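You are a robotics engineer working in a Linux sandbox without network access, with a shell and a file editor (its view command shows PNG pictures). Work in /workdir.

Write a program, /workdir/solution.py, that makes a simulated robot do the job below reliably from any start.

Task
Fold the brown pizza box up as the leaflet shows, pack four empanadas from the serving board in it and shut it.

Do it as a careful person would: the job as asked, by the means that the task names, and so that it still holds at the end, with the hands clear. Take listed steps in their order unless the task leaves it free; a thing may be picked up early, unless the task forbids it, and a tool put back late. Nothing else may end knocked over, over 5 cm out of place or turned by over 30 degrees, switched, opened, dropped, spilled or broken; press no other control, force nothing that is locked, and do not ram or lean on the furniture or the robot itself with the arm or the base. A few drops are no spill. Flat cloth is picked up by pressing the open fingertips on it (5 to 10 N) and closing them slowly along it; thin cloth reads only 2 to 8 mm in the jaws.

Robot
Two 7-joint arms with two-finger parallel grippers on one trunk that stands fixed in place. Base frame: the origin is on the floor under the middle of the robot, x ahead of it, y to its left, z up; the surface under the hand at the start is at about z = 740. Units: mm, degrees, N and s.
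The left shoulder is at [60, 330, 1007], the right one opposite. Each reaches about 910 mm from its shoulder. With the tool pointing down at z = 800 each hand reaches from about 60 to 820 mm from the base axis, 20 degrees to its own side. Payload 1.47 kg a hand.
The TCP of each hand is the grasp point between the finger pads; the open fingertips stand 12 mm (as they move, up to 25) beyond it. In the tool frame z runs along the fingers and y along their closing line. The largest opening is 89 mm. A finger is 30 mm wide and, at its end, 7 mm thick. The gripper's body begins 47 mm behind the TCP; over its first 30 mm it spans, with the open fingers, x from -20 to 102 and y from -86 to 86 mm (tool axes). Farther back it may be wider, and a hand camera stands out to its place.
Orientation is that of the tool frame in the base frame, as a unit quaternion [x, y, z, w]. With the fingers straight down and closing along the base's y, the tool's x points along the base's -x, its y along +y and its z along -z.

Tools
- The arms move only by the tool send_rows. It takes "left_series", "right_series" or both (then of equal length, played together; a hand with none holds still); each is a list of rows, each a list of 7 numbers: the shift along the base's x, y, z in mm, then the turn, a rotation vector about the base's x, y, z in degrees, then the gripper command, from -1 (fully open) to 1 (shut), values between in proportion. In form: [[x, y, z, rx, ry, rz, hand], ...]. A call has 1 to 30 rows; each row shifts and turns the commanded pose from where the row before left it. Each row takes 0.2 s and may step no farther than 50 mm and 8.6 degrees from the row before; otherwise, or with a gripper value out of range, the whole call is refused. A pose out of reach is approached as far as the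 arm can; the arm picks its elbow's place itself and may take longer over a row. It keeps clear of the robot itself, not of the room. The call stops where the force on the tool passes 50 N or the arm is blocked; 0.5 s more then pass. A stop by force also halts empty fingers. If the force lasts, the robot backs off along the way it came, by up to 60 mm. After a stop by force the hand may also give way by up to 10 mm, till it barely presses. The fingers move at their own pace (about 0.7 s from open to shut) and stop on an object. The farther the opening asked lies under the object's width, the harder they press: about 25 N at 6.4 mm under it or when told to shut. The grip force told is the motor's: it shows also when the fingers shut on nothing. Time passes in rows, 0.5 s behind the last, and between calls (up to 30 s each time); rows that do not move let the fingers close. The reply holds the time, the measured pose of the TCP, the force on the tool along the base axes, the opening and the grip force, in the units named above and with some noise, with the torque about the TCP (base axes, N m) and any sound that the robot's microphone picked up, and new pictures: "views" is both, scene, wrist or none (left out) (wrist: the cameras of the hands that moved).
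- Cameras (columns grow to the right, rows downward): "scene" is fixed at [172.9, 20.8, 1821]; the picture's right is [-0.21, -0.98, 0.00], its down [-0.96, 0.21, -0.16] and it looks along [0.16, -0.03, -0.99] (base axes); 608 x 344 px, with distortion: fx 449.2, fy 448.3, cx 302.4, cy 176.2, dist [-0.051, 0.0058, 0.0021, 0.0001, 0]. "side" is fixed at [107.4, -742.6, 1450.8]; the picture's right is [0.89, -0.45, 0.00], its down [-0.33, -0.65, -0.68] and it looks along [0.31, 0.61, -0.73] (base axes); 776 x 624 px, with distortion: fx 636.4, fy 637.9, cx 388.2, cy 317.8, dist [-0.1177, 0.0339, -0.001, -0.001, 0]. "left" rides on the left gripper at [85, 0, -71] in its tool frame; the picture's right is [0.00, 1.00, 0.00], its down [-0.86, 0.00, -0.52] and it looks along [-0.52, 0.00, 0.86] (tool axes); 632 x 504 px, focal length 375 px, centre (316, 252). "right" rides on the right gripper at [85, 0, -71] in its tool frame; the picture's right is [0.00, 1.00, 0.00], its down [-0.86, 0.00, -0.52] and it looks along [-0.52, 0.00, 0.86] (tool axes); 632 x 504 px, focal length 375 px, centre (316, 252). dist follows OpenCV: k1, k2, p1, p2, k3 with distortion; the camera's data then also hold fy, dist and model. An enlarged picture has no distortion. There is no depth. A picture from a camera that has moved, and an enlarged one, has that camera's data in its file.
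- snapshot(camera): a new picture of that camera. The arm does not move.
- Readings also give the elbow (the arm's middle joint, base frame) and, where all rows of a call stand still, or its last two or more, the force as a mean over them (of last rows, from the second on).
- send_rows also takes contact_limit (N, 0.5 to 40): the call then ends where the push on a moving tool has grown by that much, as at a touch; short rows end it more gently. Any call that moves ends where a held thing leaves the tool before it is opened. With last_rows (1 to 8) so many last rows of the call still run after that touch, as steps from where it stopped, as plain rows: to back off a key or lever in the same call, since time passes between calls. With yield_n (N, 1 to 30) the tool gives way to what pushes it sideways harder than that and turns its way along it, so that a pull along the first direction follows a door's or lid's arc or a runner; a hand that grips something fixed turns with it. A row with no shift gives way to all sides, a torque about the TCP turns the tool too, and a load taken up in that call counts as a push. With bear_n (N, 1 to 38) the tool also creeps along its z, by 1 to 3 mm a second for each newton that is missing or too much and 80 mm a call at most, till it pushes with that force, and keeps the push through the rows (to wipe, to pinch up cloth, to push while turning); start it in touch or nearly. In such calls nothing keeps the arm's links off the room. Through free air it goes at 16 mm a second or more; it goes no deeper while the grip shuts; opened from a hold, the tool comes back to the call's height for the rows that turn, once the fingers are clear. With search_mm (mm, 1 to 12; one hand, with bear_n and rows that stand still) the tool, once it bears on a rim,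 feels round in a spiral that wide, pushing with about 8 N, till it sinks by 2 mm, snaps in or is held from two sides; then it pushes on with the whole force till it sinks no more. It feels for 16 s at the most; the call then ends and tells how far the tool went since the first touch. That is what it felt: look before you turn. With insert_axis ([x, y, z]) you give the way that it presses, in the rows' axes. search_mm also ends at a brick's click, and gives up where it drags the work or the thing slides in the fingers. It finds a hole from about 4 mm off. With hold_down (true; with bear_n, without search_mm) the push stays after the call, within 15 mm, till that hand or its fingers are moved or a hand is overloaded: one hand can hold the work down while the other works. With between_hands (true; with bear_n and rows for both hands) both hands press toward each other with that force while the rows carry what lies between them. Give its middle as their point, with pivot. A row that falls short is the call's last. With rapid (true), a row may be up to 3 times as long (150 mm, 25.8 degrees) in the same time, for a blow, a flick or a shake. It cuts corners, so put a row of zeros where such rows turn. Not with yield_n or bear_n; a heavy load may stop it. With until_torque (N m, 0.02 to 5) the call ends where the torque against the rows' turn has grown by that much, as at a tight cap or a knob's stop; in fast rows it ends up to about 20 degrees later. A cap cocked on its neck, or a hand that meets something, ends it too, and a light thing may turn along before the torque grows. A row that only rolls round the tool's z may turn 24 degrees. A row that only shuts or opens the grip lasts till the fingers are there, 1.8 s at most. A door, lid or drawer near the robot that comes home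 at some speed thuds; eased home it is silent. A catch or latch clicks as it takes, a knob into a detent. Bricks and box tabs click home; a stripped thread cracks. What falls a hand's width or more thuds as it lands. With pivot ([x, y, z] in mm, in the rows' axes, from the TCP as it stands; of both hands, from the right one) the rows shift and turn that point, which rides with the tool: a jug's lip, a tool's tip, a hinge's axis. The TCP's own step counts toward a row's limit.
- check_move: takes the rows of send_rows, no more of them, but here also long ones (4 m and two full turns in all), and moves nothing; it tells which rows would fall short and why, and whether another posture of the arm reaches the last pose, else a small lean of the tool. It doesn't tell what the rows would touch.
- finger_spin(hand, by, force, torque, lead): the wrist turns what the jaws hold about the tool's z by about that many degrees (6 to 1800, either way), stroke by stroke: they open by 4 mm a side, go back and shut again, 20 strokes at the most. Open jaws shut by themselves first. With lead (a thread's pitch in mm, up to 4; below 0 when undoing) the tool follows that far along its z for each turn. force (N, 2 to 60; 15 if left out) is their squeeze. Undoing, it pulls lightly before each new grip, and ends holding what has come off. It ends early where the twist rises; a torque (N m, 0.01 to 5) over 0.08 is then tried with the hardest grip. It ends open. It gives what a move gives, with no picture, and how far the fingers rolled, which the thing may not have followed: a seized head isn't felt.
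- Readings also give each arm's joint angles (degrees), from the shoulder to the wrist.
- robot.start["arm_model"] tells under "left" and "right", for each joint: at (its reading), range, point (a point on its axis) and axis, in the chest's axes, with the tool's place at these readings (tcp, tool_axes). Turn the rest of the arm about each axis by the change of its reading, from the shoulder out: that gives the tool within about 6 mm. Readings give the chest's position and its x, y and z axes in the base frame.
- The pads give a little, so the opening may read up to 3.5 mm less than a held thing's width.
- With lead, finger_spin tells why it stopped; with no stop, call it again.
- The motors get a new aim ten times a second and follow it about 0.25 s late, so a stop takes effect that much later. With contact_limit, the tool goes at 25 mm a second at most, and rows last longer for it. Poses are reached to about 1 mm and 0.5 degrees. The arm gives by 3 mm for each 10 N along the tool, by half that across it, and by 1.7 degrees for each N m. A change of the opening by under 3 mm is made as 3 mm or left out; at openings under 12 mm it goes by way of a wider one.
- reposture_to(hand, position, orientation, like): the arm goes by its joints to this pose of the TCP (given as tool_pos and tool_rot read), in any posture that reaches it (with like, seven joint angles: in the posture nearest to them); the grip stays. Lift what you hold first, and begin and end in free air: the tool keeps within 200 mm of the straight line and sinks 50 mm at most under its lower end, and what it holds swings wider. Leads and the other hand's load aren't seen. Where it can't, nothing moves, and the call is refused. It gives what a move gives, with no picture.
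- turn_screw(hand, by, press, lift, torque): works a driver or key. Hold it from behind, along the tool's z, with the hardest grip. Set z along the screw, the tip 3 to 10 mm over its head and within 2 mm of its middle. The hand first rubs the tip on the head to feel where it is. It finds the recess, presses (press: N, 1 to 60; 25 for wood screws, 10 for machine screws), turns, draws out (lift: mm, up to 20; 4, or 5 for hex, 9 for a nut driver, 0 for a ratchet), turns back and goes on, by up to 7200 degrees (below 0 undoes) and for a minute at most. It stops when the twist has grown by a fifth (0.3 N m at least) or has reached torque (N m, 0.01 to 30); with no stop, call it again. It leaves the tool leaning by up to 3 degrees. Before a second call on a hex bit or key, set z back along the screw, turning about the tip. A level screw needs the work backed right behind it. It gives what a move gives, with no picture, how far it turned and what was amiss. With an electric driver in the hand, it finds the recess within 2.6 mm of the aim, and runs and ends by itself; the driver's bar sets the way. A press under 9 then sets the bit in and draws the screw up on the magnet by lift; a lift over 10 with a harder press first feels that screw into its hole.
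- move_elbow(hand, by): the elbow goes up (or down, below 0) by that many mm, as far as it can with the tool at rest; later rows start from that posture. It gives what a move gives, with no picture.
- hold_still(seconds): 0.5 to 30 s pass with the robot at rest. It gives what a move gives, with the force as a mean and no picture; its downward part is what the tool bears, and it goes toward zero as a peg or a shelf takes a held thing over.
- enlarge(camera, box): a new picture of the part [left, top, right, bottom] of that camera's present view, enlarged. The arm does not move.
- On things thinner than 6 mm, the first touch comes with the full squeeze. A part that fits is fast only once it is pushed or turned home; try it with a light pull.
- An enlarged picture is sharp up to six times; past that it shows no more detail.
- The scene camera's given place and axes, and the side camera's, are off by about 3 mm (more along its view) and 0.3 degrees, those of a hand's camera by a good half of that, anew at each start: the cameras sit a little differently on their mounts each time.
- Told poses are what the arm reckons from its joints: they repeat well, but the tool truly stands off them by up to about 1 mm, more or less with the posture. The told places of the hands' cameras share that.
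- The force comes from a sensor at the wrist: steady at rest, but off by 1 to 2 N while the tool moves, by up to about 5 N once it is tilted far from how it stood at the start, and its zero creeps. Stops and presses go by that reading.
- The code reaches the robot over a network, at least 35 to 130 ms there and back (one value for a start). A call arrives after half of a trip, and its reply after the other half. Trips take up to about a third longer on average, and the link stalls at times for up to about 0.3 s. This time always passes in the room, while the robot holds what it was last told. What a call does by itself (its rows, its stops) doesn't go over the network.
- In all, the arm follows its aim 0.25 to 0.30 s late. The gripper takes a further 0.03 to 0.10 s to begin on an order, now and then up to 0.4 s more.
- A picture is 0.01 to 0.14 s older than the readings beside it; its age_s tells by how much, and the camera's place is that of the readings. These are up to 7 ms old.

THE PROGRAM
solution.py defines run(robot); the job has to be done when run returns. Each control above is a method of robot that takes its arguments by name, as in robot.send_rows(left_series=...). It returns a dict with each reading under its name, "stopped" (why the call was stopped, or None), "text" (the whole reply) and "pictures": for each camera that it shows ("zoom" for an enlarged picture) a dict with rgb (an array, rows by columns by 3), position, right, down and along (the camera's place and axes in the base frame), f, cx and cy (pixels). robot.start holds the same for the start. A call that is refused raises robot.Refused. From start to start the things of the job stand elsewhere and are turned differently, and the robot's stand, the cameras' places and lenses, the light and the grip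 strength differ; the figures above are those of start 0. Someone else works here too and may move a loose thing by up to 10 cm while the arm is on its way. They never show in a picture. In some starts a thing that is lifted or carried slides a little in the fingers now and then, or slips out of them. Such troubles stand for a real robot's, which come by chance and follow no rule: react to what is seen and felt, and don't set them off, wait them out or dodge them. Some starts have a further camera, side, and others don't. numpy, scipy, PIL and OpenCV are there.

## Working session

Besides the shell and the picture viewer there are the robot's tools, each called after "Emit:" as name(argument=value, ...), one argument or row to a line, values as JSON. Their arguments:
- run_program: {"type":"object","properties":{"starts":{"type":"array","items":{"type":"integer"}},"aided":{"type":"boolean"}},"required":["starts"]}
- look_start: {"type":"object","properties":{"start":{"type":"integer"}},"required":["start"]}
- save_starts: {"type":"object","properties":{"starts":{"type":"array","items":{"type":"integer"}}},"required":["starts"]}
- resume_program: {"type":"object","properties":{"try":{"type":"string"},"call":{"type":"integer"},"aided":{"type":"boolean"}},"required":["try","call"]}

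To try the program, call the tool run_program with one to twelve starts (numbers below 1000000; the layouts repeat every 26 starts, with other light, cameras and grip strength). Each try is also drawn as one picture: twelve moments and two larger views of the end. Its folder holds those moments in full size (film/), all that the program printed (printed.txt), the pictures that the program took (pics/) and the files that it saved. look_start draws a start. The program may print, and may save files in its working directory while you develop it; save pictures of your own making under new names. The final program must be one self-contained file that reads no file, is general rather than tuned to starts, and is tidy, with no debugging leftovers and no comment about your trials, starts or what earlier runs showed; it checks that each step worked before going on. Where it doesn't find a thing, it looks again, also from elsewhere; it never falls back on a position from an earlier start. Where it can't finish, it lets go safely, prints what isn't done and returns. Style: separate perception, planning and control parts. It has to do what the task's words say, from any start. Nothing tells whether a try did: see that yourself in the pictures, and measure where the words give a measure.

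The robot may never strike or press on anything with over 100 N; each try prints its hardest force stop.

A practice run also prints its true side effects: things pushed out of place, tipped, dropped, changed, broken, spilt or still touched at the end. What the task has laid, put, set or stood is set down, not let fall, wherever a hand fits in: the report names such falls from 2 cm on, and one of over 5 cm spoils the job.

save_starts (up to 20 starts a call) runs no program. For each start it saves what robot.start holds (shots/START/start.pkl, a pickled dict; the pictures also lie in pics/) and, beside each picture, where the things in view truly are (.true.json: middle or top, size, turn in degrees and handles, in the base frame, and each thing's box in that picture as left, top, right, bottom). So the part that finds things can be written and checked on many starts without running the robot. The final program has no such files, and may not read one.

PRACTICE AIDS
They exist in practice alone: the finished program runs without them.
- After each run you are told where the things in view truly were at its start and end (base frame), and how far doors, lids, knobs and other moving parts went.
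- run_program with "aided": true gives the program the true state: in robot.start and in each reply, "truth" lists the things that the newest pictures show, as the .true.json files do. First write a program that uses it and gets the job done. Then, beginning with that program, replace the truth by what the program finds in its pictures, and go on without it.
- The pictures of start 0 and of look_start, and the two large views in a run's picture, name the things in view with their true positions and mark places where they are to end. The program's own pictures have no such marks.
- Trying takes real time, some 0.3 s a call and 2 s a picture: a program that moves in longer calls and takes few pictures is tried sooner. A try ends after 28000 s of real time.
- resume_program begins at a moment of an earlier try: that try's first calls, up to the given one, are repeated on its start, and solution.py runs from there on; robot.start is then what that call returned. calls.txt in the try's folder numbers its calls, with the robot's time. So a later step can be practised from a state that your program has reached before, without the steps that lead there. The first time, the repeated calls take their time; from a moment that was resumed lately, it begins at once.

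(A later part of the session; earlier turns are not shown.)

```bash
cd /workdir && ls && wc -l src/*
```

```text
build.py
col.py
crop.py
dev.py
dry.py
e1.py
e10.py
e11.py
e12.py
e13.py
e14.py
e15.py
e16.py
e17.py
e18.py
e19.py
e2.py
e20.py
e21.py
e22.py
e23.py
e24.py
e25.py
e26.py
e27.py
e28.py
e3.py
e4.py
e5.py
e6.py
e7.py
e8.py
e9.py
ed.py
fitk.py
fl.sh
geo.py
kin.py
lay.py
lg.sh
lib0.py
mont.py
my
off.py
pics
rect.py
runs
shots
solution.py
src
start0
steps.py
steps_onehand.py
summ.py
t2.py
t3.py
t4.py
t5.py
t6.py
t7.py
t8.py
t_fit.py
top.py
  172 src/p0_head.py
  370 src/p1_see.py
  354 src/p2_plan.py
  136 src/p3_ctrl.py
  610 src/p4_job.py
 1642 total
```

```bash
cd /workdir && cat src/p0_head.py src/p1_see.py
```

```text
"""Fold a pizza box from its flat blank, pack four empanadas in it and shut it.

The program has four parts: a model of the box, perception (colour classes, a silhouette fit
of the jointed box, the table's free room, empanadas), planning (arm kinematics, where the box
should lie for each fold) and control (the hands, then the steps of the job).

Box frame: u runs across the box toward the robot, v from the front wall toward the lid and
w up from the table. Lengths are in mm, angles in degrees and forces in N.
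"""
import math
import re
from functools import partial
from typing import NamedTuple

import cv2
import numpy as np
from scipy.optimize import least_squares
from scipy.spatial.transform import Rotation

TABLE_Z = 740.0
HANDS = ("left", "right")
U, V, W = np.eye(3)


class Failed(Exception):
    """A step could not be done."""


def cos(angle):
    return math.cos(math.radians(angle))


def sin(angle):
    return math.sin(math.radians(angle))


def wrap(angle):
    return (angle + 180) % 360 - 180


def unit(vector):
    return np.asarray(vector, float) / np.linalg.norm(vector)


def turned(axis, angle):
    """Rotation matrix for a turn about a unit axis."""
    x, y, z = axis
    cross = np.array([[0, -z, y], [z, 0, -x], [-y, x, 0]])
    return np.eye(3) + sin(angle) * cross + (1 - cos(angle)) * cross @ cross


def from_rotvec(vector):
    return Rotation.from_rotvec(np.radians(vector)).as_matrix()


def to_rotvec(matrix):
    return np.degrees(Rotation.from_matrix(matrix).as_rotvec())


# ----------------------------------------------------------------------------------------------
# The box
# ----------------------------------------------------------------------------------------------

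CARD = 3.0
SIDE_U, EAR_V, WALL_V, LID_V, WING_U, FLAP_V = 121.5, 78.2, 81.5, 129.7, 116.6, 282.8
SIDE_HEIGHT, FLAP_LENGTH = 48.5, 40.0
NEAR, FAR = 1, -1
FRONT, BACK = -1, 1


def side_name(side):
    return "near side" if side == NEAR else "far side"


def ear_name(side, end):
    return ("near" if side == NEAR else "far") + (" front ear" if end == FRONT else " back ear")


def wing_name(side):
    return "near wing" if side == NEAR else "far wing"


def blank_panels():
    """Each panel of the flat blank: name -> (parent, point on its crease, way it sticks out, outline)."""
    def mirrored(*half):
        return [*half, *[(-u, v) for u, v in reversed(half)]]

    panels = {
        "base": (None, 0 * U, V, mirrored((123, -WALL_V), (123, WALL_V))),
        "front wall": ("base", -WALL_V * V, -V, mirrored((123.5, -129.5), (123.5, -WALL_V))),
        "wall top": ("front wall", -129.5 * V, -V, mirrored((119.5, -136.6), (119.5, -129.5))),
        "inner wall": ("wall top", -136.6 * V, -V, mirrored((117, -181.5), (119.5, -136.6))),
        "back wall": ("base", WALL_V * V, V, mirrored((123, WALL_V), (123, LID_V))),
        "lid": ("back wall", LID_V * V, V, mirrored((118.5, LID_V), (118.5, FLAP_V))),
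        "flap": ("lid", FLAP_V * V, V, mirrored((113, FLAP_V), (101.5, 323))),
    }
    for s in (NEAR, FAR):
        def across(*points):
            return [(s * u, v) for u, v in points]

        panels[side_name(s)] = ("base", s * SIDE_U * U, s * U,
                                across((SIDE_U, -77), (170, -77), (170, 77), (SIDE_U, 77)))
        for end, tip in ((FRONT, 136.5), (BACK, 132.5)):
            outline = across((125, end * 77), (125, end * tip), (158.5, end * tip),
                             (168.5, end * (tip - 20)), (168.5, end * 77))
            panels[ear_name(s, end)] = (side_name(s), end * EAR_V * V, end * V, outline)
        panels[wing_name(s)] = ("lid", s * WING_U * U, s * U, across(
            (WING_U, 135.5), (128, 138), (140, 150), (150, 164), (157.5, 180), (157.5, 261), (WING_U, 276)))
    return panels


PANELS = blank_panels()


def panel_points(spacing=None):
    """Corners of all panels, or points spaced along their edges: panel index, point, edge direction."""
    found = []
    for index, (_, _, _, outline) in enumerate(PANELS.values()):
        corners = np.array([(u, v, CARD / 2) for u, v in outline])
        for a, b in zip(corners, np.roll(corners, -1, 0)):
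            count = max(1, int(np.linalg.norm(b - a) / spacing)) if spacing else 1
            for share in (np.arange(count) + 0.5) / count if spacing else [0]:
                found.append((index, a + share * (b - a), unit(b - a)))
    return tuple(np.array(column) for column in zip(*found))


CORNER_PANEL, CORNERS, _ = panel_points()
RIM_PANEL, RIM, RIM_WAY = panel_points(5.0)
RIM[(RIM[:, 1] < -181) & (np.abs(np.abs(RIM[:, 0]) - 67.5) < 17)] -= 3 * V  # the inner wall's two tabs


class Box:
    """Where the box lies (x, y, yaw) and how far each crease is folded, all under their names."""

    def __init__(self, values):
        self.values = {**dict.fromkeys(PANELS, 0.0), **values}
        self.origin = np.array([self["x"], self["y"], TABLE_Z])
        self.axes = turned(W, self["yaw"])

    def __getitem__(self, name):
        return self.values[name]

    def changed(self, values):
        return Box({**self.values, **values})

    def to_base(self, local):
        return self.origin + np.asarray(local, float) @ self.axes.T

    def to_local(self, point):
        return (np.asarray(point, float) - self.origin) @ self.axes

    def panel_poses(self):
        """Rotations and shifts that take each panel from the flat blank to the base frame."""
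        poses = {None: (self.axes, self.origin)}
        for name, (parent, crease, out, _) in PANELS.items():
            rot, shift = poses[parent]
            if self[name]:
                fold, pivot = turned((out[1], -out[0], 0), self[name]), crease + W * CARD / 2
                rot, shift = rot @ fold, shift + rot @ (pivot - fold @ pivot)
            poses[name] = rot, shift
        return tuple(np.array([poses[name][k] for name in PANELS]) for k in (0, 1))

    def place(self, panel, flat):
        """Base-frame places of points of the flat blank, given the index of each one's panel."""
        rots, shifts = self.panel_poses()
        return np.einsum("nij,...nj->...ni", rots[panel], flat) + shifts[panel]

    def faces(self, panel, flat):
        """As place, for the card's two faces."""
        return self.place(panel, np.array([flat - W * CARD / 2, flat + W * CARD / 2]))


# ----------------------------------------------------------------------------------------------
# Perception
# ----------------------------------------------------------------------------------------------

class View:
    """One picture, with its camera and its pixels sorted by colour relative to the blue table."""

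    MOUNT_SPREAD = np.array([1.7, 1.7, 3.0, 0.17, 0.17, 0.17])

    def __init__(self, camera, picture, mount=None, light=None):
        """light is the table's tint and brightness; if left out, the table must fill much of the picture."""
        self.camera, self.picture = camera, picture
        self.mount = self.usual_mount = np.zeros(6) if mount is None else mount
        self.mount_spread = self.MOUNT_SPREAD * (1.0 if mount is None else 0.25)
        self.height, self.width = picture["rgb"].shape[:2]
        sharp = picture["rgb"].astype(np.float32) + 4
        soft = cv2.GaussianBlur(sharp, (0, 0), 1.1)
        chroma = np.log(soft[..., ::2] / soft[..., 1:2])
        level = soft.mean(2)
        self.light = tint, lit = light or self.table_light(chroma, level)
        red, blu = np.moveaxis(chroma - tint, 2, 0)
        warmth, hue = (red - blu) / 0.78, red + blu
        self.table = (warmth < 0.33) & (np.abs(hue) < 0.16) & (level > 0.42 * lit)
        self.card = (warmth > 0.76) & (warmth < 1.5) & (np.abs(hue + 0.08) < 0.14) & (level > 0.4 * lit)
        self.wood = (warmth > 0.85) & (hue > 0.08)
        self.paper = (np.abs(warmth - 0.55) < 0.22) & (np.abs(hue) < 0.12) & (level > 1.15 * lit)
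        self.pastry = np.clip((warmth - 1.12) / 0.2, 0, 1) * np.clip((level / lit - 0.3) / 0.6, 0, 1) * (hue < 0.08)
        self.brownness = sharp[..., 0] - sharp[..., 2] * math.exp(tint[0] - tint[1] + 0.4)
        self.evidence = cv2.resize(self.card.astype(np.float32) - self.table, None, fx=0.25, fy=0.25,
                                   interpolation=cv2.INTER_AREA)

    def table_light(self, chroma, level):
        """The tint (log red and blue over green) and brightness of the table, the bluest thing in the work area."""
        pixels = self.project(table_grid(5, xs=(380, 720), ys=(-520, 420)))
        chroma, level = self.sample(chroma, pixels), self.sample(level, pixels)
        chroma, level = chroma[level > 45], level[level > 45]
        if len(level) < 200:
            raise Failed(f"the {self.camera} camera doesn't show the table")
        blueness = chroma[:, 1] - chroma[:, 0]
        blue = blueness >= np.percentile(blueness, 85)
        for _ in range(3):
            tint = np.median(chroma[blue], 0)
            blue = np.linalg.norm(chroma - tint, axis=1) < 0.08
        return tint, np.percentile(level[blue], 35)

    def pose(self, mount=None):
        """The camera's place and axes (as columns), corrected by how it sits on its mount."""
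        mount = self.mount if mount is None else mount
        axes = np.array([self.picture[k] for k in ("right", "down", "along")], float).T
        return self.picture["position"] + axes @ mount[:3], axes @ from_rotvec(mount[3:])

    def project(self, points, mount=None):
        """Pixel (column, row) of base-frame points."""
        position, axes = self.pose(mount)
        local = (points - position) @ axes
        x, y = np.moveaxis(local[..., :2] / np.maximum(local[..., 2:], 10.0), -1, 0)
        p = self.picture
        if "dist" in p:
            k1, k2, p1, p2, k3 = p["dist"]
            r2 = np.minimum(x * x + y * y, 1.2)
            gain = 1 + r2 * (k1 + r2 * (k2 + r2 * k3))
            x, y = (x * gain + 2 * p1 * x * y + p2 * (r2 + 2 * x * x),
                    y * gain + 2 * p2 * x * y + p1 * (r2 + 2 * y * y))
        return np.stack([p["cx"] + p["f"] * x, p["cy"] + p.get("fy", p["f"]) * y], -1) - 0.5

    def sample(self, layer, pixels):
        """A layer's values at pixels (rows by columns by 2); zero outside the picture."""
        return cv2.remap(np.asarray(layer, np.float32), pixels.astype(np.float32), None, cv2.INTER_LINEAR)

    def silhouette(self, box, scale=1.0):
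        """Mask of the box in this picture, and the middle of each panel in it."""
        pixels = self.project(box.faces(CORNER_PANEL, CORNERS))
        mask = np.zeros((round(self.height * scale), round(self.width * scale)), np.uint8)
        fixed = np.round(np.clip((pixels + 0.5) * scale - 0.5, -5000, 5000) * 16).astype(np.int32)
        middles = []
        for index in range(len(PANELS)):
            own = CORNER_PANEL == index
            cv2.fillConvexPoly(mask, cv2.convexHull(fixed[:, own].reshape(-1, 2)), 1, shift=4)
            middles.append(pixels[:, own].mean((0, 1)))
        return mask, np.array(middles)


class Edges:
    """The box's outline in one view, matched to the nearest steps from card to table within reach."""

    def __init__(self, view, box, reach):
        mask, middles = view.silhouette(box)
        both = view.project(box.faces(RIM_PANEL, RIM))
        way = view.project(box.place(RIM_PANEL, RIM + RIM_WAY)) - both.mean(0)
        normal = way[:, ::-1] * [1, -1] / np.maximum(np.linalg.norm(way, axis=1, keepdims=True), 1e-6)
        normal *= np.sign(((both.mean(0) - middles[RIM_PANEL]) * normal).sum(1))[:, None]
        upper = ((both[1] - both[0]) * normal).sum(1) > 0
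        pixel = np.where(upper[:, None], both[1], both[0])

        def along(layer, offsets):
            return view.sample(layer, pixel[:, None] + normal[:, None] * np.array(offsets)[:, None])

        bare = along(mask, [2.5, 4, 6]).max(1) < 0.3
        bare &= (np.abs(pixel - [view.width / 2, view.height / 2]) < [view.width / 2 - 6, view.height / 2 - 6]).all(1)
        offsets = np.arange(-reach - 4, reach + 5)
        card, table = along(view.card, offsets) > 0.5, along(view.table, offsets) > 0.5
        brown = along(view.brownness, offsets)
        step = np.where(card[:, 1:-7] & table[:, 7:-1] & table[:, 8:], brown[:, 3:-5] - brown[:, 5:-3], 0)
        best = np.argmax(step / (1 + (offsets[4:-4] / reach) ** 2), 1)
        rows = np.arange(len(pixel))
        found = bare & (step[rows, best] > 4)
        profile = brown[rows[:, None], best[:, None] + np.arange(1, 8)]
        inner, outer = profile[:, :2].mean(1), profile[:, -2:].mean(1)
        share = np.clip((profile[:, 1:-1] - outer[:, None]) / np.maximum(inner - outer, 1)[:, None], 0, 1)
        miss = offsets[4:-4][best] + share.sum(1) - 2.5

        plain = (card | table)[:, [reach + 1, reach + 7]].all(1)
        plain &= table[:, reach + 1] | (along(view.table, range(3, 100, 3)).sum(1) > 2.5)
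        self.view = view
        self.panel, self.normal = RIM_PANEL[found], normal[found]
        self.flat = RIM[found] + np.where(upper[found], CARD / 2, -CARD / 2)[:, None] * W
        self.target = pixel[found] + normal[found] * miss[found, None]
        agrees = found & (np.abs(miss) < 2.0)
        self.agreeing = np.bincount(RIM_PANEL[agrees], minlength=len(PANELS))
        self.against = np.bincount(RIM_PANEL[bare & plain & ~agrees], minlength=len(PANELS))

    def errors(self, box, mount=None):
        return ((self.view.project(box.place(self.panel, self.flat), mount) - self.target) * self.normal).sum(1)


class Fit:
    """The box fitted to pictures, with how well its outline is borne out by them.

    spread gives the uncertainty of each value that is to be fitted. How the cameras sit on
    their mounts is fitted too.
    """

    PIXEL_NOISE = 1.2

    def __init__(self, views, guess, spread):
        names = list(spread)
        cameras = {view.camera: view for view in views}
        prior = np.concatenate([[guess[name] for name in names], *(v.usual_mount for v in cameras.values())])
        scale = np.concatenate([[spread[name] for name in names], *(v.mount_spread for v in cameras.values())])

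        def unpack(state):
            values = prior + state * scale
            return (guess.changed(dict(zip(names, values))),
                    dict(zip(cameras, values[len(names):].reshape(-1, 6))))

        def residuals(state):
            box, mounts = unpack(state)
            errors = np.concatenate([e.errors(box, mounts[e.view.camera]) for e in edges])
            return np.r_[errors / np.sqrt(1 + np.abs(errors)) / self.PIXEL_NOISE, state]

        state = np.zeros(len(prior))
        for reach in (14, 8, 4, 3):
            edges = [Edges(view, unpack(state)[0], reach) for view in views]
            result = least_squares(residuals, state, method="lm", xtol=1e-4, ftol=1e-4)
            state = result.x
            box, self.mounts = unpack(state)
            for view in views:
                view.mount = self.mounts[view.camera]
        self.box = box.changed({name: max(box[name], 0.0) for name in names if name in PANELS and "ear" not in name.split()})
        self.spread = dict(zip(names, scale * np.sqrt(np.diag(np.linalg.inv(result.jac.T @ result.jac)))))
        edges = [Edges(view, self.box, 3) for view in views]
        self.agreeing = dict(zip(PANELS, sum(e.agreeing for e in edges)))
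        self.against = dict(zip(PANELS, sum(e.against for e in edges)))

    def support(self, names=PANELS):
        """Share of these panels' visible outline that lies where the fit has it."""
        agreeing, against = (sum(count[name] for name in names) for count in (self.agreeing, self.against))
        return agreeing / (agreeing + against + 1)

    def contradicted(self):
        return self.support() < 0.7 and sum(self.against.values()) > 12

    def sure(self):
        return self.support() > 0.7 and max(self.spread["x"], self.spread["y"], 5 * self.spread["yaw"]) < 2.5


def overlap(views, box):
    """How much card, less how much bare table, the box would cover in the pictures."""
    return sum(float((view.evidence * view.silhouette(box, 0.25)[0]).sum()) for view in views)


def climb(views, box, steps):
    """Shift and fold the box, by ever smaller steps, to where it covers the card best."""
    best = overlap(views, box)
    for share in (1, 0.5, 0.25, 0.12):
        for _ in range(8):
            before = best
            for name, step in steps.items():
                for sign in (1, -1):
                    trial = box.changed({name: box[name] + sign * share * step})
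                    score = overlap(views, trial)
                    if score > best + 2:
                        box, best = trial, score
                        break
            if best == before:
                break
    return box


POSE_STEPS = {"x": 30, "y": 30, "yaw": 10}


def track_box(views, guess, locked, unsure=()):
    """Fit the box starting from where it was. The creases in unsure may be far from their guesses."""
    spread = {"x": 4, "y": 4, "yaw": 1.5}
    spread.update({name: 3 for name in PANELS if abs(guess[name]) > 3 and name not in locked})
    unsure = [name for name in unsure if name not in locked]
    spread.update(dict.fromkeys(unsure, 8))
    steps = dict.fromkeys(unsure, 30)
    fit = Fit(views, guess, spread)
    fit = Fit(views, climb(views, fit.box, steps), spread) if unsure else fit
    if fit.support() < 0.85:
        wide = Fit(views, climb(views, climb(views, guess, POSE_STEPS), {**POSE_STEPS, **steps}), spread)
        if wide.sure() and wide.support() > fit.support() + 0.05:
            return wide
    return fit


def find_box(views, shape):
    """Fit a box that is folded like shape, wherever on the table it lies."""
    grid = table_grid(10)
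    card = sum(view.sample(view.card, view.project(grid)) for view in views) > 0.5
    card = cv2.morphologyEx(card.astype(np.uint8), cv2.MORPH_OPEN, np.ones((5, 5), np.uint8))
    if not card.any():
        return Fit(views, shape, POSE_STEPS)
    middle = grid[largest_patch(card)].mean(0)
    local_middle = shape.to_local(shape.place(RIM_PANEL, RIM).mean(0))
    fits = []
    for yaw in range(0, 360, 30):
        x, y, _ = middle - turned(W, yaw) @ local_middle
        guess = climb(views, shape.changed({"x": x, "y": y, "yaw": yaw}), POSE_STEPS)
        fits.append(Fit(views, guess, {"x": 10, "y": 10, "yaw": 4}))
    return max(fits, key=lambda fit: sum(fit.agreeing.values()))


GRID_X, GRID_Y = (160, 920), (-760, 640)


def table_grid(cell, z=TABLE_Z, xs=GRID_X, ys=GRID_Y):
    x, y = np.meshgrid(np.arange(*xs, cell), np.arange(*ys, cell), indexing="ij")
    return np.stack([x, y, np.full(x.shape, z)], -1)


def largest_patch(mask):
    count, labels, stats, _ = cv2.connectedComponentsWithStats(mask.astype(np.uint8))
    return labels == 1 + np.argmax(stats[1:, cv2.CC_STAT_AREA]) if count > 1 else mask.astype(bool)


class Room:
    """What stands round the box: the table's edges, the serving board and the sloping leaflet."""

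    CELL = 4
    BOARD_HEIGHT, LEAFLET_SLOPE, LEAFLET_HEIGHT = 42, 55, 270

    def __init__(self, views, box):
        grid = table_grid(self.CELL)
        pixels = [view.project(grid) for view in views]

        def seen(layer):
            mask = sum(view.sample(layer(view), p) for view, p in zip(views, pixels)) > 0.5
            return cv2.morphologyEx(mask.astype(np.uint8), cv2.MORPH_OPEN, np.ones((4, 4), np.uint8)) > 0

        def distance(mask):
            return cv2.distanceTransform((~mask).astype(np.uint8), cv2.DIST_L2, 5) * self.CELL

        table, own = seen(lambda v: v.table), seen(lambda v: v.silhouette(box)[0])
        table &= largest_patch(distance(table | own) <= 2 * self.CELL)
        table[:int(np.median(table.argmax(0)[table.any(0)]))] = False
        top = np.zeros(table.shape, np.uint8)
        cv2.fillConvexPoly(top, cv2.convexHull(np.argwhere(table)[:, ::-1].astype(np.int32)), 1)
        top = top > 0
        self.inset = distance(~np.pad(top, 1))[1:-1, 1:-1] - distance(top)
        leaflet = largest_patch(seen(lambda v: v.paper) & top)
        self.foot = self.leaflet_foot(grid[leaflet][:, :2]) if leaflet.sum() * self.CELL ** 2 > 5000 else None
        things = seen(lambda v: v.wood | (v.pastry > 0.5)) & (self.inset > 12) & ~own & (distance(leaflet) > 20)
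        self.board = grid[largest_patch(things)].mean(0) if things.any() else None
        self.gap = distance(things) - self.CELL

    @staticmethod
    def leaflet_foot(points):
        """The leaflet's front edge: its direction away from the robot, its offset, and where it ends."""
        def hugging(angle):
            depth = points @ [cos(angle), sin(angle)]
            return (depth < np.percentile(depth, 0.5) + 15).sum()

        angle = max(range(-40, 41), key=hugging)
        back, across = np.array([cos(angle), sin(angle)]), np.array([-sin(angle), cos(angle)])
        offset = np.percentile(points @ back, 0.5) - 3
        ends = np.percentile(points[points @ back < offset + 120] @ across, [0, 100])
        return back, offset, across, ends

    def read(self, layer, points):
        cells = np.round((points[..., :2] - [GRID_X[0], GRID_Y[0]]) / self.CELL).astype(int)
        inside = np.clip(cells, 0, np.array(layer.shape) - 1)
        return layer[inside[..., 0], inside[..., 1]]

    def leaflet_clearance(self, points):
        if self.foot is None:
            return np.full(points.shape[:-1], 1000.0)
        back, offset, across, ends = self.foot
        height = points[..., 2] - TABLE_Z
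        slope = (offset - points[..., :2] @ back) * sin(self.LEAFLET_SLOPE) + height * cos(self.LEAFLET_SLOPE)
        beside = np.abs(points[..., :2] @ across - ends.mean()) - np.ptp(ends) / 2 - 15
        return np.maximum.reduce([slope, beside, height - self.LEAFLET_HEIGHT])

    def clearance(self, points):
        """How far base-frame points are from the board, what lies on it, and the leaflet."""
        low = np.maximum(self.read(self.gap, points), points[..., 2] - TABLE_Z - self.BOARD_HEIGHT)
        return np.minimum(low, self.leaflet_clearance(points))


EMPANADA = np.array([(0, -24), (35, -22), (48, -19), (53, -10), (48, 3), (38, 13), (22, 20),
                     (0, 24), (-22, 20), (-38, 13), (-48, 3), (-53, -10), (-48, -19), (-35, -22)], float)


class Empanada(NamedTuple):
    """Its middle on the surface that bears it, the direction of its length, and how well it matched."""
    foot: np.ndarray
    yaw: float
    score: float


def empanada_template(yaw, cell):
    """Weights that average an empanada's area and subtract the average of a band round it."""
    half = int(64 / cell)
    fine = np.zeros((4 * (2 * half + 1),) * 2, np.uint8)
    outline = (EMPANADA @ turned(W, yaw)[:2, :2].T / cell + half + 0.5) * 4 - 0.5
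    cv2.fillConvexPoly(fine, np.round(outline[:, ::-1] * 16).astype(np.int32), 1, shift=4)
    band = (cv2.distanceTransform(1 - fine, cv2.DIST_L2, 5) < 4 * 8 / cell) & (fine == 0)
    inner, outer = (cv2.resize(m.astype(np.float32), None, fx=0.25, fy=0.25, interpolation=cv2.INTER_AREA)
                    for m in (fine, band))
    return inner / inner.sum() - outer / outer.sum()


def find_empanadas(view, z, cell=3.0, xs=GRID_X, ys=GRID_Y):
    """The empanadas in a picture, best first, taking them to lie on a surface at height z."""
    grid = table_grid(cell, z + 9, xs, ys)
    pastry = view.sample(view.pastry, view.project(grid))
    yaws = np.arange(0, 360, 6)
    scores = np.array([cv2.filter2D(pastry, -1, empanada_template(yaw, cell), borderType=cv2.BORDER_CONSTANT)
                       for yaw in yaws])
    best = scores.max(0)
    found = []
    while best.max() > 0.42:
        i, j = np.unravel_index(np.argmax(best), best.shape)
        k = np.argmax(scores[:, i, j])
        before, peak, after = scores[[k - 1, k, (k + 1) % len(yaws)], i, j]
        yaw = yaws[k] + 3 * (after - before) / max(2 * peak - before - after, 1e-6)
        found.append(Empanada(grid[i, j] - 9 * W, float(yaw), float(peak)))
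        local = (grid - grid[i, j]) @ turned(W, yaw)
        best[np.hypot(local[..., 0] / 85, local[..., 1] / 34) < 1] = 0
    return found


class Eyes:
    """Takes pictures, and keeps what has been learnt about each camera."""

    def __init__(self, robot, offsets):
        self.robot, self.offsets = robot, offsets
        self.mounts, self.lights = {}, {}

    def look(self, camera, overview=False):
        """A new view. The light is judged from overviews alone, since close views may show no table."""
        picture = self.robot.snapshot(camera=camera)["pictures"][camera]
        picture = {**picture, "position": picture["position"] - self.offsets.get(camera, np.zeros(3))}
        view = View(camera, picture, self.mounts.get(camera), None if overview else self.lights.get(camera))
        self.lights[camera] = view.light
        return view
```

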